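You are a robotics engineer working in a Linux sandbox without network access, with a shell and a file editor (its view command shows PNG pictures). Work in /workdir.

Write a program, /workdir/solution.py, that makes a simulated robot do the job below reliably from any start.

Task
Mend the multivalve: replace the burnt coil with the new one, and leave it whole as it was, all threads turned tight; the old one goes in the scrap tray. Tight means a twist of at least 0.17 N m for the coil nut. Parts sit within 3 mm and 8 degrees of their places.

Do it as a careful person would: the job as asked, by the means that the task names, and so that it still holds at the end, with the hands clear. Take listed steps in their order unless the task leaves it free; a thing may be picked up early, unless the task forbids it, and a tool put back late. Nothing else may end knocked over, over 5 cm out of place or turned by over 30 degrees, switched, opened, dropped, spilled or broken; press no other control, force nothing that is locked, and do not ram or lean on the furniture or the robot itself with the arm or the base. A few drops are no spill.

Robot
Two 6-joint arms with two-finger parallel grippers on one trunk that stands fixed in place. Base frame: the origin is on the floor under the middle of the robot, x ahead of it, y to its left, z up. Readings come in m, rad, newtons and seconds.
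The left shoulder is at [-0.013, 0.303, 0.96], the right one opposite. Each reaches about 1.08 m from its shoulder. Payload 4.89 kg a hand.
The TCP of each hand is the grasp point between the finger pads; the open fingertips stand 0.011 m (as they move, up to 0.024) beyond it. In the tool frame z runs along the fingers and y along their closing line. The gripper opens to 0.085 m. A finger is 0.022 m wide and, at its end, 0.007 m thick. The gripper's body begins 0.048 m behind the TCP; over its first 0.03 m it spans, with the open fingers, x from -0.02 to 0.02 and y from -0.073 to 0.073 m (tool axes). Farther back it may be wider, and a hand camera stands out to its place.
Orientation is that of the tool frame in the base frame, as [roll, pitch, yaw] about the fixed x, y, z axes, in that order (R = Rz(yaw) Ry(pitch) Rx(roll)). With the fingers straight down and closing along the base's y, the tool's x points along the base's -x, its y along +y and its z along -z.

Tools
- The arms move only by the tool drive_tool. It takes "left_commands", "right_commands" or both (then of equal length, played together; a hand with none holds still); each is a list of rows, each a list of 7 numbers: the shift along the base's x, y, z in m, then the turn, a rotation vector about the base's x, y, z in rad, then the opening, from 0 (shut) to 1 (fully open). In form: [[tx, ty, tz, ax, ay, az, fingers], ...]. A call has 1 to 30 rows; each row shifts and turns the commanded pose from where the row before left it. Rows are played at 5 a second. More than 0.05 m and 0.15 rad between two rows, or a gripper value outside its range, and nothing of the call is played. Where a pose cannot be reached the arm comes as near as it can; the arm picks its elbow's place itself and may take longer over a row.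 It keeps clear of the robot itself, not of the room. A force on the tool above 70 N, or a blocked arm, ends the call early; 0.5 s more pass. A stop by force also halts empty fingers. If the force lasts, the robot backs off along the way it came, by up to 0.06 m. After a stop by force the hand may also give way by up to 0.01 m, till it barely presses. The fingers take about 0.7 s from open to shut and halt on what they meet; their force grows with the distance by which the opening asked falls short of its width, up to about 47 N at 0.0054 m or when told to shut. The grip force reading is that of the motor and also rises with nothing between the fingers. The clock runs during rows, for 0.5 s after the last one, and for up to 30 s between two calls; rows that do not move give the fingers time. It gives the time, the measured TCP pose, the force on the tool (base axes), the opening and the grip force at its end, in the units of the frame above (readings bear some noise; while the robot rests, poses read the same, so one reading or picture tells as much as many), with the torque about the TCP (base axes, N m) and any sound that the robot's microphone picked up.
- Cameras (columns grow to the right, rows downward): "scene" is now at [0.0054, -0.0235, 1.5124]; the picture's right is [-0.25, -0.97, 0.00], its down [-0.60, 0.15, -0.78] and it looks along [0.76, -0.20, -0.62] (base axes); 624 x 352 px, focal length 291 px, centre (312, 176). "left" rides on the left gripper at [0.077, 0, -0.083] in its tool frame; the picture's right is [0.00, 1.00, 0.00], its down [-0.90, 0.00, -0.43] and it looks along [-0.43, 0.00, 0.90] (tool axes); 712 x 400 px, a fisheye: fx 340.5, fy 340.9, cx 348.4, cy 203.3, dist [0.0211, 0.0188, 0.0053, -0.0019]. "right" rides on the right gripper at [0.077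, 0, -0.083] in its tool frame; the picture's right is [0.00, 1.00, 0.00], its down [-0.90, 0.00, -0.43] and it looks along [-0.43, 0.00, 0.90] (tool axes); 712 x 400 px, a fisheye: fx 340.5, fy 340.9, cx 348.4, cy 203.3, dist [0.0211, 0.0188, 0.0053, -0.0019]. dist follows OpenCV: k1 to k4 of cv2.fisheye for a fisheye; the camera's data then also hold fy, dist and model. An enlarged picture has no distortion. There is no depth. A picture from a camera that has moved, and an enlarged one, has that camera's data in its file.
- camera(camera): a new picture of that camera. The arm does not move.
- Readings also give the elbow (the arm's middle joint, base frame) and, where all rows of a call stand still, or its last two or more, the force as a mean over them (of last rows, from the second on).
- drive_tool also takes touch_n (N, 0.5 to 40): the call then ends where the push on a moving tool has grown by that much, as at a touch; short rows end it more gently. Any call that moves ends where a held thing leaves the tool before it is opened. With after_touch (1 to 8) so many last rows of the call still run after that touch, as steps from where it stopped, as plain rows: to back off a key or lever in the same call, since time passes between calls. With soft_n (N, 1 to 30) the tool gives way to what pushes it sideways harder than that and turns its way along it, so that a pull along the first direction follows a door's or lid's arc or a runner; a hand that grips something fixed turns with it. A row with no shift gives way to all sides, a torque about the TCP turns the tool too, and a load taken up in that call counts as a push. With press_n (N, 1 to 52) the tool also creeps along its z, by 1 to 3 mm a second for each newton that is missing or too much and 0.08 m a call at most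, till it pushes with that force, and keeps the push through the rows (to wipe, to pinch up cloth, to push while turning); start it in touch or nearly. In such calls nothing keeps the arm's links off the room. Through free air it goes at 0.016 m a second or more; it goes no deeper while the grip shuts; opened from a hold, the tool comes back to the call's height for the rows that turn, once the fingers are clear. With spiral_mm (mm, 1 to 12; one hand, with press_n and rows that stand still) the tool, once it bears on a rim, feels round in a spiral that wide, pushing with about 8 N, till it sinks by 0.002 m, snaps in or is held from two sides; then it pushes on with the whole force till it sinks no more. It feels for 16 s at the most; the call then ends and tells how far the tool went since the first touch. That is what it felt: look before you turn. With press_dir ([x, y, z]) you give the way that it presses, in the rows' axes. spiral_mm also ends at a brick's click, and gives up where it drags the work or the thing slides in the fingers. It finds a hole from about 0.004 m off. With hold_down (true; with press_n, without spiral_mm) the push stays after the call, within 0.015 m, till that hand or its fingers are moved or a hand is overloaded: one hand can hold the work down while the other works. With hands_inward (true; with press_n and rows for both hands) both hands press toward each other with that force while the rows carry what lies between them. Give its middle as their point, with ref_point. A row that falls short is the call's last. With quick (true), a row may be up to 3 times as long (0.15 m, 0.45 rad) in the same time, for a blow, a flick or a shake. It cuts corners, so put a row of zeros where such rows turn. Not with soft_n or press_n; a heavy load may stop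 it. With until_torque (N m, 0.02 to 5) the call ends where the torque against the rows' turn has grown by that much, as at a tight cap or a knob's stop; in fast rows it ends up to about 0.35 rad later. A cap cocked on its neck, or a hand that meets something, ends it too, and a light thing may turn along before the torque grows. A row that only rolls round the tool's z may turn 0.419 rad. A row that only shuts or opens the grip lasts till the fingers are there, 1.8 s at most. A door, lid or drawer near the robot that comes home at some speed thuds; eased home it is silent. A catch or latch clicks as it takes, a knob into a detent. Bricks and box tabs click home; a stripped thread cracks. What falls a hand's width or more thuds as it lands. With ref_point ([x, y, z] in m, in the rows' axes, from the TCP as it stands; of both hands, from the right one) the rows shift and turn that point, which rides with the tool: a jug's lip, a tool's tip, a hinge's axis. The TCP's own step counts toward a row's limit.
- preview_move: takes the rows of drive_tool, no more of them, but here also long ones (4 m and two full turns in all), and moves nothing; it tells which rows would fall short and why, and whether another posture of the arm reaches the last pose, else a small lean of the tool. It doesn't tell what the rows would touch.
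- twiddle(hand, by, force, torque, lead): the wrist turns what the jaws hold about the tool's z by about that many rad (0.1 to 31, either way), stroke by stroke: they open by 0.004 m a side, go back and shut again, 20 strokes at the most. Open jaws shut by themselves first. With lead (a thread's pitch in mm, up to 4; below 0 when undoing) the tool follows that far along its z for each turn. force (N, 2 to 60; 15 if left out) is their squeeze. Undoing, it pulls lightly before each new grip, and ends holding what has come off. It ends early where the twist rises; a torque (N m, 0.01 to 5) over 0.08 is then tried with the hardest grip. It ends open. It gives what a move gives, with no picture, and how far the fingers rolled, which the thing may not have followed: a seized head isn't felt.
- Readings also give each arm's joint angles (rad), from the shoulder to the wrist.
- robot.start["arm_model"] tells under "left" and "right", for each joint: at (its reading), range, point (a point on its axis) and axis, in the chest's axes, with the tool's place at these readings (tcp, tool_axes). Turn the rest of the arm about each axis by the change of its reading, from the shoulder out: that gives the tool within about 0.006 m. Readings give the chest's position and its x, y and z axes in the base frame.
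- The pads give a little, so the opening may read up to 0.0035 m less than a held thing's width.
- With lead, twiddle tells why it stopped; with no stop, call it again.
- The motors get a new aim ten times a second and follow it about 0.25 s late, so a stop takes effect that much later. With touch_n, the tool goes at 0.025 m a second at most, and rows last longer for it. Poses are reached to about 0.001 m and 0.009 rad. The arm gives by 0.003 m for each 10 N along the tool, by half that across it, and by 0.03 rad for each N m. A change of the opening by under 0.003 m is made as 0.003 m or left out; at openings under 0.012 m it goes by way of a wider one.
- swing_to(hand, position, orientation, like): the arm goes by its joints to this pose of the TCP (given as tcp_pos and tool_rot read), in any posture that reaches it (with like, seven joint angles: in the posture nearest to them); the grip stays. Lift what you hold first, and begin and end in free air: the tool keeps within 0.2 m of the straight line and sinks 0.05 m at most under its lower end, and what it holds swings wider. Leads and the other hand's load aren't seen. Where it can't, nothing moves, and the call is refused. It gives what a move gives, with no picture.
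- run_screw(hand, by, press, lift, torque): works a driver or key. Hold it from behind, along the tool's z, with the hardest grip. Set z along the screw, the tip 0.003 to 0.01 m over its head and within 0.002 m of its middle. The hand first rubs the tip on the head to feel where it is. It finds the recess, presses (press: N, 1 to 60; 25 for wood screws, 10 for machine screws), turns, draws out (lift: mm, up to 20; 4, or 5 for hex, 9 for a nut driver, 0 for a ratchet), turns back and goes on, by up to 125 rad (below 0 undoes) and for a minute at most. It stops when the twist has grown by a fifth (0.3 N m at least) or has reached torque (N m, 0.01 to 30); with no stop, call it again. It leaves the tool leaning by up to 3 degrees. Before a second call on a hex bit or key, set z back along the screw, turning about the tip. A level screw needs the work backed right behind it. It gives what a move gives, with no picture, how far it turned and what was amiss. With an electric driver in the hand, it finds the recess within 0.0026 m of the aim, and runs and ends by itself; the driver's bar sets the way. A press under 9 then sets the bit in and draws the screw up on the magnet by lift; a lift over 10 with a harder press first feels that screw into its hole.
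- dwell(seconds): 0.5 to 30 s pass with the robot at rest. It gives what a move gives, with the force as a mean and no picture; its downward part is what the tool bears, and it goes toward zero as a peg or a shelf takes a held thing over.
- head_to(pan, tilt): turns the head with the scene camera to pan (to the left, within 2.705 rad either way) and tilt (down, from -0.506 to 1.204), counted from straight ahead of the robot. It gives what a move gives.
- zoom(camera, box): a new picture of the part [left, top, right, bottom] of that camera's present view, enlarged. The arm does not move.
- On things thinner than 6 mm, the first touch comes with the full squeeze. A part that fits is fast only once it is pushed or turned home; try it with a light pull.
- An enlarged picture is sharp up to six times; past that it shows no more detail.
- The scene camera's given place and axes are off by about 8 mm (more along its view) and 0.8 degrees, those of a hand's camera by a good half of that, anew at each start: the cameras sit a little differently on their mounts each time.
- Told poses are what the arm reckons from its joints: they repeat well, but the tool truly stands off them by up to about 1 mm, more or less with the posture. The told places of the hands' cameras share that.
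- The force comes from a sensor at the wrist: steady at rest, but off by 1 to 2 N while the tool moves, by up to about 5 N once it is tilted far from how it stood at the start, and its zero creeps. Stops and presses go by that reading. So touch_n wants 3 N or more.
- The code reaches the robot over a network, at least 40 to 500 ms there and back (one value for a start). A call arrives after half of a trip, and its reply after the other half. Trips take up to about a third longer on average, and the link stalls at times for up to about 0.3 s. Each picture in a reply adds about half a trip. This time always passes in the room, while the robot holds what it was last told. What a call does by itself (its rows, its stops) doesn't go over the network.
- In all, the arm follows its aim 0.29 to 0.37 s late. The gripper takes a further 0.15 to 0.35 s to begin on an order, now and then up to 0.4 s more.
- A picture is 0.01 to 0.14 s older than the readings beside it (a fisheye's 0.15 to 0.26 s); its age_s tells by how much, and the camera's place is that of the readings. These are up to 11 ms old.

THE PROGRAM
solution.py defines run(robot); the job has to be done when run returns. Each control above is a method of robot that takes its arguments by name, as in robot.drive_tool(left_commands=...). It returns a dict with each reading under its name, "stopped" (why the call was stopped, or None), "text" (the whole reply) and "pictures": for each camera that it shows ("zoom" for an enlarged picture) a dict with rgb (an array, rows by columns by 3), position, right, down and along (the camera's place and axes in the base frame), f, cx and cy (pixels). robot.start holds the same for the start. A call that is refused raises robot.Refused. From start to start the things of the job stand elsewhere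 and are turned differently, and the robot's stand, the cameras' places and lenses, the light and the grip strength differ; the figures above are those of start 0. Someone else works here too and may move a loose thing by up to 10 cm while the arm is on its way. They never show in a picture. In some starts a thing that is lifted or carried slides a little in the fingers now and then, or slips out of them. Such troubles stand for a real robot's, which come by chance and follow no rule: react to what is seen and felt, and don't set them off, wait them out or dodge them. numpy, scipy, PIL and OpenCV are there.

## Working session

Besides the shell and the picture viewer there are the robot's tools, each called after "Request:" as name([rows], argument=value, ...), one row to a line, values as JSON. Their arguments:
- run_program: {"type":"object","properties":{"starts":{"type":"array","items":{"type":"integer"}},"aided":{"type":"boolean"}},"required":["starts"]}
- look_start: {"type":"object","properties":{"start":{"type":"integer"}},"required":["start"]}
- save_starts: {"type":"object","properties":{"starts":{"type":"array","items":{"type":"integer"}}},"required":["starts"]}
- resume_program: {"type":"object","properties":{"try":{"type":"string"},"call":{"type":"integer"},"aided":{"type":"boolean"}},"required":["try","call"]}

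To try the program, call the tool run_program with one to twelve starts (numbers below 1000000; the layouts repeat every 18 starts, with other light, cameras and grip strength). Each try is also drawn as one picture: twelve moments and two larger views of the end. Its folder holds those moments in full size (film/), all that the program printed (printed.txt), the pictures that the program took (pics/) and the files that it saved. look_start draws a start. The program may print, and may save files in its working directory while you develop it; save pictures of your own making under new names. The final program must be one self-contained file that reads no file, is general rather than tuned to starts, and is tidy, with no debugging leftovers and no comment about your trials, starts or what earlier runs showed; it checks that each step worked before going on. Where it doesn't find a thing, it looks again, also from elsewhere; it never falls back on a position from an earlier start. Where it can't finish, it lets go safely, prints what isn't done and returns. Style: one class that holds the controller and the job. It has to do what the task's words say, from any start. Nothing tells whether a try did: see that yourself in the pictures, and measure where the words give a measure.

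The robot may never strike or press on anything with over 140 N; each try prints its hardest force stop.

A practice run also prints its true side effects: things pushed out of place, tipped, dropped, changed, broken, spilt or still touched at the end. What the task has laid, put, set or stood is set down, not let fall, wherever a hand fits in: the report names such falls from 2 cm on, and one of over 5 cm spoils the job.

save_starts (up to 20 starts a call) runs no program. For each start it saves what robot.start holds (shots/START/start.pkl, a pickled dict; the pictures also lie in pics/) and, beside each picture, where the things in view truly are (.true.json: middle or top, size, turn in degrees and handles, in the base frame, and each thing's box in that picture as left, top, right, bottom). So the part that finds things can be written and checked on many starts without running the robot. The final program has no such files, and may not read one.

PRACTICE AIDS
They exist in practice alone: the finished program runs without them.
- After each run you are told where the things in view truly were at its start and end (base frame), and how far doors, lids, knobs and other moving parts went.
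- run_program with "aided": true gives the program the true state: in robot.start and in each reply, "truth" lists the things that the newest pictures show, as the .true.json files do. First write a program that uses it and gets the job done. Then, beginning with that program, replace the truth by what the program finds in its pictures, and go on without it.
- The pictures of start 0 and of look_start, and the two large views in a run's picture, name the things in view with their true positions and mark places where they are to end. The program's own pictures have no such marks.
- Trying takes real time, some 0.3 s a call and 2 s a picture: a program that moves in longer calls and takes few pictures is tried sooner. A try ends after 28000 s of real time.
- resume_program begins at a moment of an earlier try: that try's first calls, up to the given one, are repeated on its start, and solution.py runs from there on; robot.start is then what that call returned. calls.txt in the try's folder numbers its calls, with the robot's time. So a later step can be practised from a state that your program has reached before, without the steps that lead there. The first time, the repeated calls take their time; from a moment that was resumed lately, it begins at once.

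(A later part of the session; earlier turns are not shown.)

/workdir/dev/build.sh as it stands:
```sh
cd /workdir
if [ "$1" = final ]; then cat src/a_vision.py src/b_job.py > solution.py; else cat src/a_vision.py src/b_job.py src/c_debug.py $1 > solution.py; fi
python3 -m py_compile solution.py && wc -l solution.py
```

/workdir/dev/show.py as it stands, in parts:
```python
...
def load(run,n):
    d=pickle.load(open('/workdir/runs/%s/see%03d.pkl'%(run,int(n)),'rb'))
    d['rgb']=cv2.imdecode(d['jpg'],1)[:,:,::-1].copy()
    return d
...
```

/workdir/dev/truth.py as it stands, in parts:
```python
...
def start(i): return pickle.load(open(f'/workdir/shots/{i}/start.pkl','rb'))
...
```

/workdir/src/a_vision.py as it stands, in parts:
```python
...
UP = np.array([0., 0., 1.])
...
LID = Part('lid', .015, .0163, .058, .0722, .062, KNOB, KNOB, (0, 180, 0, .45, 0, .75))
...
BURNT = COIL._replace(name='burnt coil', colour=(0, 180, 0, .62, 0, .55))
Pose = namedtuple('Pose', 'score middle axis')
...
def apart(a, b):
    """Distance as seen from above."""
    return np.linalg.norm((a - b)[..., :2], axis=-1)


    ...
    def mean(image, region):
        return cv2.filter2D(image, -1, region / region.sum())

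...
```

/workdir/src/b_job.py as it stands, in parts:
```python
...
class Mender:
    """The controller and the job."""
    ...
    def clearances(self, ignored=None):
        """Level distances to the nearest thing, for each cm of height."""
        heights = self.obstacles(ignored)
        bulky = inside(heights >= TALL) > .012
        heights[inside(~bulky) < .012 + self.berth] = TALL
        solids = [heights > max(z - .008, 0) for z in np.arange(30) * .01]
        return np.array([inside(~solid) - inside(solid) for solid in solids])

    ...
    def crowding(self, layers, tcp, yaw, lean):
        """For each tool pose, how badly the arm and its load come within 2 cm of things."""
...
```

```bash
cd /workdir && for s in 16 0 5 9 13 2; do echo "== $s"; sed -n '/^SCRAP/,/^LOWER/p' runs/047_start$s/log.txt | tail -n +9 | grep -v ' n2 ' | cut -c1-110; done; python3 dev/show.py dev/a.png 3 480 $(for s in 16 0 5 9 13 2; do echo 047_start$s:$(sed -n '/^SCRAP/,/^LOWER/p' runs/047_start$s/log.txt | grep -o 'wide#[0-9]*' | head -1 | cut -c6-); done)
```

```text
== 16
    see#30 burnt coil 0.45 [830.0 306.0 849.7] d [-0.4 -0.1 0.1] ax [0.004 0.000 1.000] ERR [0.0 0.0 -0.3] til
GRASP burnt coil t=275
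      280.6 n10 [-0.6 0.1 -39.7] at [829.2 306.2 868.9] [0.023 -0.000] F [0.2 0.9 0.6] Mz 0.00 w 44.1 g 0 {'to
      288.2 n12 [0.0 0.0 25.0] at [829.8 306.2 894.6] [0.032 0.007] F [0.2 0.9 -1.8] Mz -0.02 w 31.2 g 37 
      290.1 n6 [0.0 0.0 37.1] at [829.8 306.2 931.6] [0.032 0.007] F [0.4 0.6 -2.1] Mz -0.02 w 31.2 g 38 
      292.5 n8 [-50.2 85.3 0.0] at [779.7 392.3 931.9] [0.262 -0.003] F [0.7 0.7 -0.9] Mz 0.00 w 31.2 g 38 
      296.6 n17 [-0.1 -0.8 -83.2] at [779.7 391.8 847.9] [0.262 -0.003] F [0.0 0.6 -0.6] Mz 0.01 w 31.2 g 38 {
    wide#31
    tray 0.33 [755.0 483.2 791.6] ERR [-0.0 -2.8]
      301.2 n6 [-24.7 91.6 -0.2] at [754.6 483.3 864.8] [0.283 0.004] F [-0.1 0.8 -0.9] Mz 0.00 w 31.2 g 38 
      302.8 n4 [0.4 -0.0 -16.1] at [755.2 483.3 848.0] [0.283 0.004] F [0.2 1.3 -0.3] Mz 0.01 w 31.2 g 38 {'to
    see#32 burnt coil 0.48 [754.7 482.9 828.5] d [-0.3 -0.3 -0.1] ax [0.004 0.010 1.000] ERR [-0.3 -0.1 -0.5] 
LOWER  t=306
== 0
GRASP burnt coil t=303
      308.4 n10 [-0.2 -0.2 -39.5] at [810.3 -304.4 867.0] [-0.032 -0.000] F [0.2 0.0 0.1] Mz -0.01 w 44.4 g 0 
      315.4 n12 [0.0 0.0 25.0] at [810.2 -304.3 891.2] [-0.023 -0.000] F [0.6 -0.3 -1.0] Mz -0.01 w 31.9 g 47 
      317.4 n6 [0.0 0.0 36.7] at [810.6 -304.2 927.4] [-0.023 0.000] F [0.1 0.1 -0.9] Mz -0.01 w 31.9 g 47 
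      320.4 n11 [31.1 91.8 0.0] at [841.6 -212.6 927.5] [-0.524 0.000] F [0.1 -0.2 -0.5] Mz -0.02 w 31.9 g 47 
      324.5 n17 [0.1 0.2 -82.6] at [842.2 -212.5 844.3] [-0.524 -0.000] F [0.3 -0.5 -0.8] Mz 0.01 w 31.9 g 47 
    wide#33
    tray 0.36 [888.7 -129.8 788.0] ERR [-1.3 -2.8]
      330.5 n13 [47.2 83.0 0.3] at [888.3 -130.0 844.3] [0.180 -0.002] F [0.1 -0.3 -0.6] Mz -0.01 w 31.9 g 47 
    see#34 burnt coil 0.48 [889.4 -129.3 824.8] d [-0.0 0.3 -0.2] ax [0.005 0.000 1.000] ERR [0.4 -0.3 0.8] ti
LOWER  t=336
== 5
GRASP burnt coil t=304
      311.1 n10 [0.5 -0.1 -39.9] at [753.3 385.4 871.5] [0.145 0.002] F [-0.7 0.0 0.7] Mz 0.00 w 43.5 g 0 {'to
      316.5 n12 [0.0 0.0 25.0] at [753.2 385.3 895.7] [0.145 0.002] F [-0.7 0.2 -0.8] Mz -0.01 w 32.0 g 41 
      318.7 n6 [0.0 0.0 37.5] at [753.3 385.4 933.6] [0.145 0.002] F [-1.0 -0.4 -0.5] Mz -0.01 w 32.0 g 41 
      321.1 n7 [-24.2 93.4 0.0] at [728.7 478.6 933.7] [0.257 -0.007] F [0.0 -0.5 -0.8] Mz 0.00 w 32.0 g 41 
      325.4 n17 [0.4 0.2 -83.5] at [729.3 479.2 850.3] [0.257 -0.005] F [-0.3 0.2 -0.1] Mz 0.01 w 32.0 g 41 {'
    wide#31
    tray 0.38 [704.6 570.6 793.3] ERR [-0.4 -4.4]
      329.9 n7 [-24.8 91.4 0.3] at [704.2 570.2 865.6] [0.438 0.002] F [0.0 -0.8 -0.7] Mz 0.00 w 32.0 g 41 
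      331.6 n4 [0.3 0.4 -15.4] at [704.9 570.6 850.1] [0.438 0.002] F [-0.5 -0.1 -0.1] Mz 0.00 w 32.0 g 40 {'t
    see#32 burnt coil 0.49 [704.9 570.5 830.1] d [-0.1 -0.2 -0.0] ax [0.004 -0.004 1.000] ERR [-0.1 -0.5 -0.9]
LOWER  t=335
== 9
GRASP burnt coil t=296
      302.2 n11 [0.4 -0.1 -40.1] at [882.7 235.4 853.8] [-0.058 0.000] F [-0.7 0.6 -0.2] Mz 0.02 w 43.9 g 0 {'
      309.4 n12 [0.0 0.0 25.0] at [883.3 234.7 878.1] [-0.067 0.007] F [-0.1 0.4 -0.9] Mz 0.00 w 31.2 g 39 
      311.3 n6 [0.0 0.0 37.2] at [883.4 234.9 915.4] [-0.067 0.007] F [0.2 -0.3 -1.5] Mz 0.00 w 31.2 g 38 
      313.8 n9 [-31.6 94.2 0.0] at [851.7 329.2 915.4] [0.266 -0.002] F [-0.3 -0.2 -1.2] Mz -0.01 w 31.2 g 39 
      317.9 n17 [0.1 -0.1 -83.1] at [851.9 328.9 831.6] [0.264 -0.002] F [-0.3 0.6 -0.4] Mz 0.00 w 31.2 g 38 {
    wide#33
    tray 0.36 [829.2 420.9 775.7] ERR [0.2 -1.1]
      321.6 n3 [0.0 0.0 30.0] at [852.0 328.9 862.0] [0.264 -0.002] F [-0.2 0.6 -1.4] Mz -0.01 w 31.2 g 39 
      323.5 n6 [-22.8 92.0 0.4] at [828.9 420.8 862.5] [0.180 -0.000] F [0.0 -0.5 -1.1] Mz -0.01 w 31.2 g 39 
      325.5 n7 [0.3 0.1 -30.2] at [829.0 420.6 832.5] [0.180 -0.002] F [-0.5 0.6 -1.1] Mz 0.02 w 31.2 g 39 {'t
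    see#34 burnt coil 0.45 [829.7 421.5 812.5] d [0.1 -0.1 -0.0] ax [0.009 -0.003 1.000] ERR [-0.3 -0.5 -1.5] 
LOWER  t=330
== 13
    see#30 burnt coil 0.45 [799.5 -299.2 834.2] d [-0.3 -0.0 0.1] ax [0.003 0.003 1.000] ERR [-0.5 -0.2 -0.8] 
GRASP burnt coil t=274
      278.9 n10 [-0.2 0.2 -39.5] at [799.8 -299.3 854.3] [-0.021 0.005] F [0.5 0.0 -0.5] Mz -0.01 w 43.5 g 0 {
      283.9 n12 [0.0 0.0 25.0] at [799.7 -299.3 879.6] [-0.021 0.005] F [0.7 0.5 -1.4] Mz -0.03 w 32.0 g 42 
      285.9 n6 [0.0 0.0 36.8] at [799.5 -299.6 916.1] [-0.021 0.005] F [0.3 0.4 -1.2] Mz -0.03 w 32.0 g 42 
      289.0 n11 [29.7 93.0 0.0] at [829.2 -206.0 916.4] [-0.521 0.000] F [1.1 0.1 -1.6] Mz -0.02 w 32.0 g 42 
      293.2 n17 [0.0 -0.6 -83.0] at [829.3 -206.0 832.8] [-0.521 -0.002] F [1.3 0.4 -1.2] Mz 0.00 w 31.7 g 42 
    wide#31
    tray 0.36 [878.5 -124.2 776.1] ERR [-1.5 -3.2]
      300.5 n18 [49.6 83.0 0.0] at [877.9 -123.9 832.9] [0.595 -0.004] F [1.2 0.2 -1.1] Mz -0.02 w 31.7 g 42 
    see#32 burnt coil 0.47 [878.7 -124.4 813.2] d [0.1 -0.3 -0.0] ax [0.009 0.006 1.000] ERR [-0.3 -0.4 -0.8] 
LOWER  t=305
== 2
GRASP burnt coil t=354
      360.1 n10 [-0.3 0.2 -39.0] at [863.7 212.9 859.2] [-0.091 -0.002] F [0.0 -0.7 -0.4] Mz 0.01 w 44.5 g 0 {
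      365.6 n12 [0.0 0.0 25.0] at [864.0 213.0 883.9] [-0.091 -0.002] F [0.4 -0.9 -1.4] Mz -0.02 w 31.5 g 40 
      367.9 n6 [0.0 0.0 36.5] at [863.8 213.2 920.6] [-0.091 -0.002] F [0.4 -0.8 -1.8] Mz -0.02 w 31.5 g 40 
      370.8 n9 [-16.5 97.2 0.0] at [847.1 310.2 920.6] [0.257 0.000] F [0.0 -1.3 -1.0] Mz -0.01 w 31.5 g 40 
      375.2 n17 [0.2 0.2 -83.2] at [847.8 310.2 836.7] [0.257 0.000] F [0.6 -0.6 -0.8] Mz 0.01 w 31.5 g 40 {'t
    wide#33
    tray 0.32 [824.4 402.1 780.5] ERR [1.4 -1.9]
      382.7 n7 [-22.3 91.9 0.1] at [825.1 402.7 853.3] [0.154 0.002] F [0.3 -0.8 -1.4] Mz 0.02 w 31.5 g 40 
      384.5 n4 [-0.4 -0.6 -15.9] at [824.3 402.3 836.9] [0.154 0.002] F [0.0 -1.0 -1.1] Mz 0.02 w 31.5 g 40 {'
    see#34 burnt coil 0.52 [824.0 401.7 817.5] d [-0.2 -0.3 -0.3] ax [0.000 -0.003 1.000] ERR [0.0 -0.3 0.5] t
LOWER  t=390
```

View /workdir/dev/a.png

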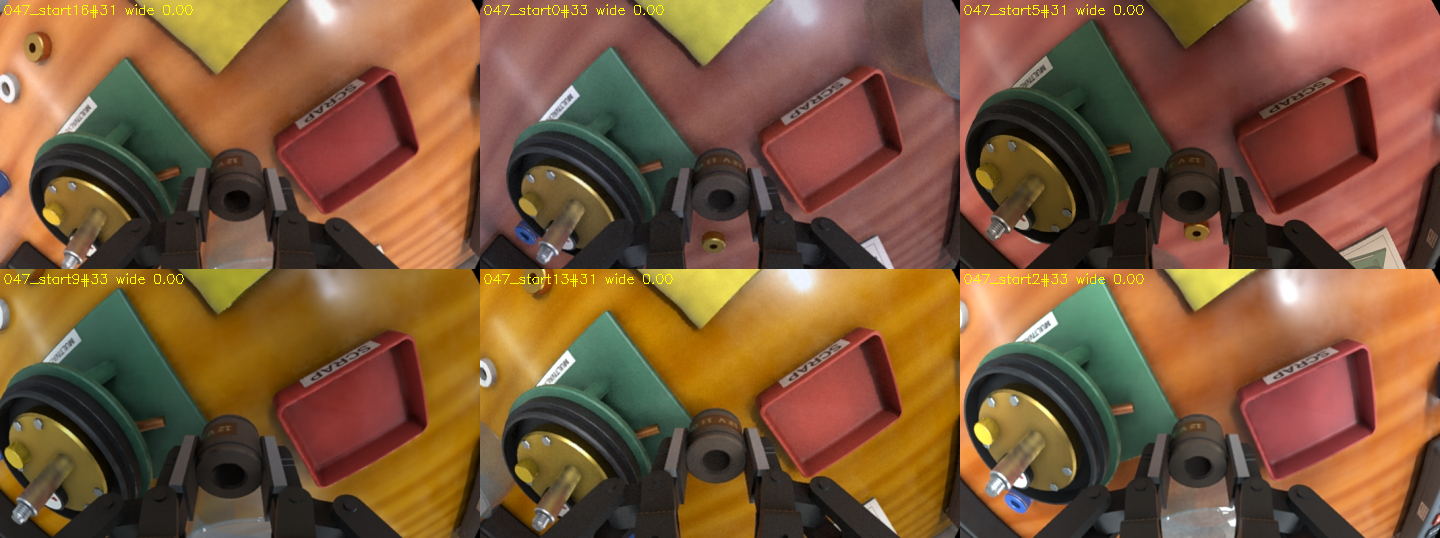

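```bash
cd /workdir && cat > dev/t23.py <<'EOF'
import pickle, re, glob, numpy as np
exec(open('src/a_vision.py').read() + open('src/b_job.py').read())
st = pickle.load(open(sorted(glob.glob('shots/*/start.pkl'))[0], 'rb'))
class R: start = st
for s, post, lid, a, ya, b, yb in ((16, (830, 306), (903, 446), (779.7, 391.8, 847.9), .262, (755.2, 483.3, 848), .283), (5, (753.3, 385.4), (930, 463), (729.3, 479.2, 850.3), .257, (704.9, 570.6, 850.1), .438), (9, (883.4, 235), (956, 372), (851.9, 328.9, 831.6), .264, (829, 420.6, 832.5), .18), (2, (864, 213), (950, 350), (847.8, 310.2, 836.7), .257, (824.3, 402.3, 836.9), .154)):
    m = Mender(R); d = pickle.load(open('runs/047_start%d/map.pkl' % s, 'rb')); vars(m).update(d)
    m.tray = Pose(*d['tray']); m.post = np.r_[np.array(post) / 1e3, m.valve[2]]
    m.places = {LID: Pose(1, np.r_[np.array(lid) / 1e3, m.valve[2] + LID.hang], UP)}
    m.held, m.load = BURNT, Pose(1, np.array([0, 0, .0198]), -UP)
    a, b = np.array(a) / 1e3, np.array(b) / 1e3
    L = m.clearances(); yaw = np.linspace(ya, yb, 24)
    for h in (0, .015):
        c = m.crowding(L, np.linspace(a, b, 24) + h * UP, yaw, 0 * yaw); print(s, h, '%.4f' % (c.mean() * (apart(a, b) + .1 * abs(ya - yb))), np.round(c[::2], 2))
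EOF
python3 dev/t23.py
```

```text
16 0 1.0204 [ 0.    0.    0.    0.16  1.01  2.57  7.3  10.25 14.44 23.04 28.09 32.51]
16 0.015 0.0000 [0. 0. 0. 0. 0. 0. 0. 0. 0. 0. 0. 0.]
5 0 0.4229 [ 0.02  0.    0.    0.    0.    0.49  1.22  2.57  4.02  5.79 11.6  14.5 ]
5 0.015 0.0000 [0. 0. 0. 0. 0. 0. 0. 0. 0. 0. 0. 0.]
9 0 2.1165 [ 0.17  1.01  4.02  6.78 10.25 17.65 23.04 28.13 36.04 36.36 36.36 36.36]
9 0.015 0.0152 [0.   0.   0.   0.   0.   0.   0.   0.04 0.04 0.36 0.36 0.36]
2 0 1.0333 [ 0.    0.    0.    0.09  1.69  3.24  5.29 10.25 12.98 21.19 25.05 29.23]
2 0.015 0.0000 [0. 0. 0. 0. 0. 0. 0. 0. 0. 0. 0. 0.]
```

```bash
cd /workdir && sh dev/build.sh final && wc solution.py && awk '{ if (length($0) > 120) print FILENAME": "FNR": "length($0) }' solution.py; python -m pyflakes solution.py 2>&1 | head; cp solution.py old/solution_final3.py; rm -rf old/src_final3; cp -r src old/src_final3; sed -n 1,420p solution.py
```

```text
1252 solution.py
 1252  8032 64758 solution.py
python3.13: No module named pyflakes
"""Mends the multivalve: swaps its burnt coil for the new one, with one arm and its hand camera.

Lengths are in m, angles in rad. The tool's orientation is given as (yaw, lean): it points
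straight down at lean 0, and its fingertips swing toward the heading `yaw` as lean grows.
"""
from collections import namedtuple

import cv2
import numpy as np
from scipy.optimize import least_squares
from scipy.spatial.transform import Rotation

UP = np.array([0., 0., 1.])
FLAT = np.array([1., 1., 0.])

# A part is a body of revolution. radius, height: the cylinder that is gripped. foot: its widest
# radius. hang: from that cylinder's middle to the underside. seat: the underside's height over
# the desk when fitted. top, underside: the round edges seen from that end, as (radius, depth).
# colour: hue, its tolerance, least and most saturation, least and most value.
Part = namedtuple('Part', 'name radius height foot hang seat top underside colour')
KNOB = ((.0135, 0), (.015, .0015), (.015, .0163))
BORE = ((.00835, 0), (.007, .00135))
LID = Part('lid', .015, .0163, .058, .0722, .062, KNOB, KNOB, (0, 180, 0, .45, 0, .75))
NUT = Part('nut', .0125, .012, .0125, .006, .107,
           ((.00435, 0), (.0115, 0), (.0125, .001), (.0125, .012)),
           ((.00435, .001), (.00535, 0), (.0125, 0), (.0125, .011)), (45, 27, .15, 1, .15, 1))
COLLAR = Part('collar', .0145, .009, .0145, .0045, .098,
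              BORE + ((.0135, 0), (.0145, .001), (.0145, .009)),
              BORE + ((.0145, 0), (.0145, 0), (.0145, .008)), (0, 180, 0, .3, .3, 1))
COIL = Part('new coil', .016, .03, .016, .015, .068,
            BORE + ((.015, 0), (.016, .001), (.01615, .005), (.01615, .026), (.016, .0297)),
            BORE + ((.016, 0), (.016, 0), (.01615, .0037), (.01615, .025), (.016, .029)),
            (225, 35, .27, 1, .1, 1))
BURNT = COIL._replace(name='burnt coil', colour=(0, 180, 0, .62, 0, .55))
Pose = namedtuple('Pose', 'score middle axis')

PITCH = .00125            # of the coil nut's thread
TWIST_AIM = .28           # N m
TWIST_LEAST = .22         # N m: the 0.17 asked for, and a margin for the sensor
LID_TOP = .126            # over the desk, with the lid on
POST_TOP = .115
TRAY_HALF = (.054, .044)  # of the tray's rim
TRAY_RIM, TRAY_FLOOR = .025, .004
CELL = .005               # of the desk map
TALL = .27                # what is not known to be lower counts as this tall
TIPS = .0238              # fingertips beyond the TCP when holding a part
WRIST_BEHIND = .242       # from the TCP back to the wrist
WRIST_LINK = .1           # from there on to the wrist's bend
WRIST_ASIDE = .134        # from there sideways to the forearm
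ARM_LENGTH = .808         # from there to the shoulder, with the elbow nearly straight
LEANS = (-1.05, .66)      # how far the hand can lean over the desk; its camera limits one way
WORKSPACE = (np.array([.6, 0, .76]), .9)  # middle and reach of the desk-high area that is searched
LENS_AXES = ('right', 'down', 'along')
HOLDS = np.mgrid[-.008:.0085:.001, -.003:.0042:.0005].reshape(2, -1)  # across and up the pads

# What stands on the valve's base: x (away from the post), y, top and radius.
VALVE = ((0, 0, .012, .085), (0, 0, .068, .06),
         (.0196, .0125, .075, .014), (.0155, -.0215, .077, .008))
# Spheres (x, y, z in the tool frame, radius) round the fingers, gripper, camera and wrist.
HAND = np.array([(0, .027, .01, .01), (0, -.027, .01, .01), (0, .036, -.022, .014),
                 (0, -.036, -.022, .014), (0, .045, -.062, .022), (0, -.045, -.062, .022),
                 (0, 0, -.085, .036), (0, 0, -.13, .04), (0, 0, -.18, .044), (0, 0, -.242, .052),
                 (.077, 0, -.087, .02), (.055, 0, -.115, .02)])
# Corners of a finger's pad and of its links, counted from the tip of its gripping face.
FINGER = .001 * np.array([[(12, -1, 2), (12, 9, 2), (12, -1, -45), (12, 19, -40)],
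                          [(14, 1, -42), (14, 21, -42), (20, 1, -75), (21, 42, -72)]])


def unit(v):
    return v / (np.linalg.norm(v, axis=-1, keepdims=True) + 1e-12)


def wrap(angle, period=2 * np.pi):
    return (angle + period / 2) % period - period / 2


def level(angle):
    """The level unit vector with this heading."""
    return np.stack([np.cos(angle), np.sin(angle), 0 * angle], -1)


def apart(a, b):
    """Distance as seen from above."""
    return np.linalg.norm((a - b)[..., :2], axis=-1)


def tool_axes(yaw, lean):
    """The tool's x, y and z as columns."""
    yaw, lean = np.broadcast_arrays(yaw, lean)
    ahead, c, s = level(yaw), np.cos(lean)[..., None], np.sin(lean)[..., None]
    return np.stack([-c * ahead - s * UP, level(yaw + np.pi / 2), s * ahead - c * UP], -1)


def any_way():
    """Axes spread over all the ways in which a part may stand, lean or lie."""
    return [np.cos(tilt) * UP + np.sin(tilt) * level(step * index) for tilt, step, count in
            ((0, 0., 1), (.55, 1.05, 6), (1.05, .63, 10), (1.57, .39, 8)) for index in range(count)]


def breadth(part, cosine):
    """The part's size along a line that makes this cosine with its axis."""
    cosine = np.abs(cosine)
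    sine = np.sqrt(np.maximum(1 - cosine**2, 0))
    return (cosine > .15) * cosine * part.height + (sine > .15) * sine * 2 * part.radius


def stance(axis):
    """For a held part's axis in the tool frame: the lean that sets it down as nearly upright as
    the hand can, and the quarter turns by which it is then off upright."""
    quarters = np.array([0, 1, -1, 2])
    leans = wrap(np.arctan2(-axis[..., :1], -axis[..., 2:]) - quarters * np.pi / 2)
    best = np.argmax((leans > LEANS[0]) & (leans < LEANS[1]), -1)
    lean = np.take_along_axis(leans, best[..., None], -1)[..., 0]
    endwise = np.abs(axis[..., 1]) > .7
    return lean * (np.abs(lean) > .02) * ~endwise, np.where(endwise, 1, np.abs(quarters[best]))


def plane(centre, reach, step):
    """A level square grid of points round centre."""
    ticks = np.arange(-round(reach / step), round(reach / step) + 1) * step
    return centre + np.stack(np.meshgrid(ticks, ticks, [0.], indexing='ij'), -1)[:, :, 0]


def project(cam, points):
    d = points - cam['position']
    x, y, z = d @ cam['right'], d @ cam['down'], d @ cam['along']
    if cam.get('model') == 'fisheye':
        r = np.hypot(x, y) + 1e-12
        t = np.arctan2(r, z)
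        scale = t * np.polyval(np.r_[cam['dist'][::-1], 1], t * t) / r
    else:
        scale = 1 / np.maximum(z, 1e-6)
    return np.stack([cam['cx'] + cam['f'] * scale * x,
                     cam['cy'] + cam.get('fy', cam['f']) * scale * y], -1)


def sample(image, pixels):
    """The image's values at a two-dimensional array of pixels; 0 outside it."""
    return cv2.remap(image, pixels.astype(np.float32), None, cv2.INTER_LINEAR)


def hsv(rgb):
    return cv2.cvtColor(cv2.GaussianBlur(rgb, (0, 0), 1).astype(np.float32) / 255, cv2.COLOR_RGB2HSV)


def coloured(rgb, hue, tolerance, palest, deepest, darkest=0, brightest=1):
    h, s, v = cv2.split(hsv(rgb))
    return np.float32((np.abs(wrap(h - hue, 360)) <= tolerance)
                      & (s >= palest) & (s <= deepest) & (v >= darkest) & (v <= brightest))


def edge_field(rgb):
    """Edges of about equal weight, as cosine and sine of twice their normal's angle."""
    image = cv2.GaussianBlur(np.sqrt(rgb.astype(np.float32)) * 2, (0, 0), 1)
    gx, gy = cv2.Sobel(image, -1, 1, 0), cv2.Sobel(image, -1, 0, 1)
    c, s = (gx * gx - gy * gy).mean(2), (2 * gx * gy).mean(2)
    return np.dstack([c, s]) / (cv2.dilate(np.hypot(c, s), np.ones((5, 5))) + 2.25)[..., None]


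def past_fingers(cam, tcp, axes, width):
    """1 where the picture shows the room, 0 on the hand's own fingers and on its border."""
    clear = np.zeros(cam['rgb'].shape[:2], np.float32)
    clear[6:-6, 6:-6] = 1
    for piece in FINGER + (0, width / 2, .025 - 1.9 * width**2):
        for corners in (piece, piece * (1, -1, 1)):
            pixels = project(cam, tcp + np.vstack([corners, corners * (-1, 1, 1)]) @ axes.T)
            cv2.fillConvexPoly(clear, cv2.convexHull(pixels.astype(np.int32)), 0)
    return clear


def peaks(score, size, least):
    """Indices of the local maxima, best first."""
    found = np.argwhere((score == cv2.dilate(score, np.ones((size, size)))) & (score > least))
    return sorted(map(tuple, found), key=lambda i: -score[i])


def outline_score(cam, field, part, middles, axes, count=32):
    """How well the part's outline lies on the picture's edges, for each of many poses."""
    view = cam['position'] - middles
    along = np.sum(view * axes, -1, keepdims=True)
    side = view - along * axes
    aside = np.linalg.norm(side, axis=1, keepdims=True) + 1e-9
    slant, limb = np.arctan2(aside, np.abs(along)), np.arccos(np.minimum(part.radius / aside, 1))
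    axes = np.where(along < 0, -axes, axes)
    frame = np.stack([unit(side), np.cross(axes, unit(side)), axes], 1)
    half = count // 2
    edges = np.where(along[..., None] < 0, part.underside, part.top).transpose(1, 2, 0)[..., None]
    lines = [(r, d, np.arange(count) * 2 * np.pi / count, .15 + .85 * np.cos(slant)) if d.max() < .003
             else (r, d, limb * np.linspace(-.9, .9, half), .7 * limb) for r, d in edges]
    lines.append((part.radius, np.linspace(.15, .9, half) * part.height,
                  limb * np.resize([-1, 1], half), np.sin(slant) * part.height / part.radius))
    radius, depth, angle, weight = np.concatenate([np.broadcast_arrays(*line) for line in lines], 2)
    c, s = np.cos(angle), np.sin(angle)
    points = np.stack([radius * c, radius * s, part.height / 2 - depth], -1) @ frame + middles[:, None]
    tangents = np.stack([-s, c, 0 * c], -1)
    tangents[:, -half:] = UP
    pixels = project(cam, points)
    tx, ty = np.moveaxis(unit(project(cam, points + 1e-4 * tangents @ frame) - pixels), -1, 0)
    seen = sample(field, pixels)
    score = np.average(seen[..., 0] * (ty * ty - tx * tx) - seen[..., 1] * 2 * tx * ty, 1, weight)
    return score * np.where(along[:, 0] < 0, .9, 1)  # the plainer underside is easier to match


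def rough_poses(cam, part, grid, depths, axes, by_colour=False):
    """Likely poses of the part, best first, on the lines of sight through the grid's points."""
    step = grid[1, 0, 0] - grid[0, 0, 0]
    pixel = np.linalg.norm(grid.mean((0, 1)) - cam['position']) / cam['f']
    field = edge_field(cam['rgb']) * np.atleast_3d(cam.get('clear', 1))
    field = cv2.GaussianBlur(field.astype(np.float32), (0, 0), step / pixel / 2)
    tried = np.ones(grid.shape[:2], bool)
    if by_colour:
        maps = np.dstack([coloured(cam['rgb'], *part.colour), np.linalg.norm(field, axis=2), field])
        share = sample(cv2.GaussianBlur(maps, (0, 0), part.radius / pixel / 2), project(cam, grid))
        curved = share[..., 1] - np.linalg.norm(share[..., 2:], axis=2)
        tried = (share[..., 0] > .2) & (curved > .07)
    found = []
    for depth in depths if tried.any() else ():
        middles = grid + depth * unit(grid - cam['position'])
        batches = np.array_split(middles[tried], tried.sum() // 2000 + 1)
        for axis in axes:
            score = np.zeros(tried.shape, np.float32)
            score[tried] = np.hstack([outline_score(cam, field, part, b, axis, 20) for b in batches])
            found += [Pose(score[i], middles[i], axis) for i in peaks(score, 5, 0)[:6]]
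    return sorted(found, key=lambda pose: -pose.score)


def specks(cam, part, grid):
    """Spots of about the part's size that stand out from plain surroundings, best first."""
    image = cv2.GaussianBlur(np.sqrt(cam['rgb'].astype(np.float32)), (0, 0), 1)
    contrast = np.linalg.norm(cv2.morphologyEx(image, cv2.MORPH_GRADIENT, np.ones((3, 3))), axis=2)
    contrast = 1 + sample((contrast - 1) * cam['clear'], project(cam, grid))
    r = apart(plane(0 * UP, 2.4 * part.radius, grid[1, 0, 0] - grid[0, 0, 0]), 0) / part.radius
    spot, ring = (cv2.filter2D(contrast, -1, mask / mask.sum()) for mask in (r < 1, abs(r - 2) < .4))
    score = spot / (ring + .1)
    return [Pose(score[i], grid[i], UP) for i in peaks(score, 15, 2)]


def colour_match(cam, part, pose):
    """1 where the part's own colour shows, less where glare or the mirrored desk may be hiding it,
    and 0 where any other part has the blue of the new coil."""
    ring = unit(np.cross(pose.axis, np.random.default_rng(0).normal(size=(1, 60, 3))))
    pixels = project(cam, pose.middle + .75 * part.radius * ring)
    own, blue = (sample(coloured(cam['rgb'], *p.colour), pixels).mean() > .35 for p in (part, COIL))
    return 0 if blue and part != COIL else 1 if own else .7


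def fit_part(cam, part, guess, span, depth, axes, tilt):
    """The part's best pose within span of guess sideways and depth along the line of sight."""
    distance = np.linalg.norm(guess - cam['position'])
    pixel = distance / cam['f']
    step = max(.0008 if len(axes) == 1 else .0014, 2.5 * pixel, span / 35)
    layer = distance * step / part.radius
    depths = np.arange(-round(depth / layer), round(depth / layer) + 1) * layer
    sharp = edge_field(cam['rgb'])
    fields = [cv2.GaussianBlur(sharp, (0, 0), blur) for blur in np.geomspace(.4 * step / pixel, .7, 4)]
    random = np.random.default_rng(0)
    found = []
    for _, middle, axis in rough_poses(cam, part, plane(guess, span, step), depths, axes)[:4]:
        ray = unit(middle - cam['position'])
        for sign in (1, -1) if part.top != part.underside else (1,):
            mean, spread = np.r_[middle, sign * axis], np.zeros((6, 6))
            spread[:3, :3] = step**2 / 2 * np.eye(3) + min(depth, layer)**2 * np.outer(ray, ray)
            spread[3:, 3:] = tilt**2 * (np.eye(3) - np.outer(axis, axis))
            for field in [field for field in fields for _ in range(4)]:
                poses = random.multivariate_normal(mean, spread, 200, check_valid='ignore')
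                scores = outline_score(cam, field, part, poses[:, :3], unit(poses[:, 3:]))
                best = poses[np.argsort(-scores)[:25]] - mean
                mean, spread = mean + best.mean(0), .25 * spread + .75 * best.T @ best / len(best)
            if abs((mean[2] - guess[2]) / ray[2]) < depth + .012:
                score = outline_score(cam, fields[-1], part, mean[None, :3], unit(mean[3:]), 64)[0]
                found.append(Pose(score - .04 * (sign < 0), mean[:3], unit(mean[3:])))
    for pose in sorted(found, key=lambda pose: -pose.score):
        match = colour_match(cam, part, pose)
        if match:
            return pose._replace(score=pose.score * match)
    return Pose(0, guess, UP)


def lettering(cam, middle):
    """The print on the near side of an upright coil, unrolled to one column for each degree."""
    outward = level(np.radians(np.arange(360)))
    points = middle + COIL.radius * outward + np.linspace(.006, -.008, 48)[:, None, None] * UP
    grey = np.log(sample(cam['rgb'], project(cam, points)).mean(2) + 10)
    ink = cv2.morphologyEx(cv2.GaussianBlur(grey, (0, 0), .8), cv2.MORPH_TOPHAT, np.ones((9, 9)))
    return np.sqrt(ink) * np.clip(outward @ unit((cam['position'] - middle) * FLAT) - .55, 0, .3)


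def turn_between(old, new):
    """The turn that lays the new lettering on the old, and how alike they then are (up to 1)."""
    old, new = (np.fft.fft2(ink - ink.mean(1, keepdims=True), norm='ortho') for ink in (old, new))
    likeness = np.fft.fft2(new * old.conj()).real.max(0) / np.linalg.norm(old) / np.linalg.norm(new)
    return wrap(np.radians(likeness.argmax())), likeness.max()


def valve_places(cam, centre, reach):
    """Places, best first, that look like a green base plate with the housing standing on it."""
    h, s, _ = cv2.split(hsv(cam['rgb']))
    green = (np.abs(h - 145) < 45) * np.clip(s * 8 - 1.2, 0, 1)
    grid = plane(centre, reach, .01)
    tried = cv2.blur(sample(green, project(cam, grid)), (15, 15)) > .08
    if not tried.any():
        return []
    local = plane(0 * UP, .11, .01).reshape(-1, 3)
    seen = sample(green, project(cam, grid[tried][:, None] + local))
    shadow = (grid[tried] - cam['position']) * FLAT * .11 / (cam['position'][2] - centre[2] - .11)
    along = np.clip(shadow @ local.T / (np.sum(shadow**2, 1)[:, None] + 1e-9), 0, 1)
    gap = np.linalg.norm(local - along[..., None] * shadow[:, None], axis=-1)

    def share(region):
        return (seen * region).sum(1) / (region.sum(1) + 5)

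    margins = [np.maximum(np.abs(local @ axis) - .08, np.abs(local @ np.cross(UP, axis)) - .07)
               for axis in level(np.arange(12) * np.pi / 12)]
    plates = [share((m < 0) & (gap > .06)) - 2 * share((m > .008) & (gap > .06)) for m in margins]
    score = np.zeros(tried.shape, np.float32)
    score[tried] = np.max(plates, 0) - share(gap < .045)
    return [grid[i] for i in peaks(score, 15, .15)]


def fit_tray(cams, centre, reach):
    """The red rectangular rim, with its floor below, that fits all the pictures best round centre."""
    grid = plane(centre, reach, .002)
    field, red, weight = 0, 0, 0
    for cam in cams:
        for depth in (0, TRAY_RIM - TRAY_FLOOR / 2):
            pixels = project(cam, grid - depth * UP)
            flat, clear = sample(cam['rgb'], pixels), sample(cam['clear'], pixels)
            field += cv2.GaussianBlur(edge_field(flat) * clear[..., None], (0, 0), .8)
            red += coloured(flat, 0, 18, .3, 1) * clear
            weight += clear
    field, red = field / np.maximum(weight, len(cams) + 1)[..., None], red / (weight + .01)
    local = plane(0 * UP, .076, .002)

    def mean(image, region):
        return cv2.filter2D(image, -1, region / region.sum())

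    found = []
    long, short = TRAY_HALF
    for yaw in np.arange(30) * np.pi / 30:
        a, b = local @ level(yaw), local @ level(yaw + np.pi / 2)
        edges = field @ np.float32([np.cos(2 * yaw), -np.sin(2 * yaw)])
        sides = [mean(edges, (abs(b - at) < .0015) & (abs(a) < long - .006)) for at in (-short, short)]
        sides += [mean(-edges, (abs(a - at) < .0015) & (abs(b) < short - .006)) for at in (-long, long)]
        inside = mean(red, (abs(a) < long - .004) & (abs(b) < short - .004))
        score = (np.mean(sides, 0) + np.min(sides, 0)) / 2 * np.minimum(inside / .8, 1)**2
        found.append(Pose(score.max(), grid.reshape(-1, 3)[score.argmax()], level(yaw)))
    return max(found, key=lambda pose: pose.score)


def height_bounds(cam, grid):
    """For each point of the desk, the height above which the picture shows bare wood behind."""
    wood = sample(hsv(cam['rgb']), project(cam, plane(grid.mean((0, 1)), .25, .005))).reshape(-1, 3)
    wood = wood[(wood[:, 1] > .2) & (wood[:, 2] > .15)]
    heights = np.full(grid.shape[:2], TALL, np.float32)
    if len(wood) < 1000:
        return heights
    alike = np.abs(wrap(wood[:, :1] - np.arange(360), 360)) < 5
    hue = alike.sum(0).argmax()
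    _, saturation, value = np.median(wood[alike[:, hue]], 0)
    mask = coloured(cam['rgb'], hue, 8, .55 * saturation, 1, .5 * value)
    mask = cv2.morphologyEx(mask, cv2.MORPH_OPEN, np.ones((5, 5)))
    for height in np.linspace(.26, 0, 14):
        if grid[0, 0, 2] + height < cam['position'][2] - .03:
            heights[sample(mask, project(cam, grid + height * UP)) > .5] = height
    return heights


def inside(mask):
    """For each cell of a desk map, its distance from the nearest cell outside the mask."""
    return np.minimum(cv2.distanceTransform(np.uint8(mask), cv2.DIST_L2, 5) * CELL, 1)


def before_desk(grid, bare):
    """The cells between the robot and the front edge of the desk, of which some were seen bare."""
    def hull(cells):
        corners = cv2.convexHull(np.int32(cells[:, ::-1]))
        return cv2.fillConvexPoly(np.zeros(bare.shape, np.uint8), corners, 1) > 0

    _, labels, stats, _ = cv2.connectedComponentsWithStats(np.uint8(inside(bare) > .012))
    desk = np.argwhere(labels == 1 + stats[1:, cv2.CC_STAT_AREA].argmax())
    beside_robot = (np.array([[0, -2], [0, 2]]) - grid[0, 0, :2]) / CELL
    return hull(np.vstack([desk, beside_robot])) & ~hull(desk)


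class Retry(Exception):
    """A step went wrong in a way that a fresh look and another attempt may put right."""


class Mender:
    """The controller and the job."""

    HOVER = .04  # the hand looks at a part from this far above its grasp
    SWING = 2.5  # the wrist winds this far either way when it turns the nut

    def __init__(self, robot):
        self.robot = robot
        self.readings = robot.start
        self.hand = 'left'
        self.opening = 1.
        self.mount = np.zeros(6)             # shift and turn of the hand camera off its told place
        self.valve = self.post = None        # the axes of the housing and of the coil, at desk height
        self.grid = self.heights = None      # map of the desk: how tall things may be at each point
        self.off_desk = None                 # the points of that map before the desk's edge
        self.berth = .03                     # how far what lies on tall things may jut out
        self.tray = None                     # the pose of the scrap tray's rim
        self.label = None                    # the lettering round the burnt coil as it sat
        self.places = {}                     # where each part was last seen
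        self.spins = {}                      # how far the hand has turned each part
        self.failed = []                     # yaw and lean of grasps that have just gone wrong
        self.held = self.load = None         # the part in the hand and its pose in the tool frame
        self.width = None                    # the opening at which it was gripped

    # ---- The job ----

    def run(self):
        steps = [('find the valve, the tray and the new coil', self.survey),
                 ('take the lid off', lambda: self.park(LID)),
                 ('find the post', self.find_post),
                 ('take the nut off', lambda: self.park(NUT)),
                 ('take the collar off', lambda: self.park(COLLAR)),
```

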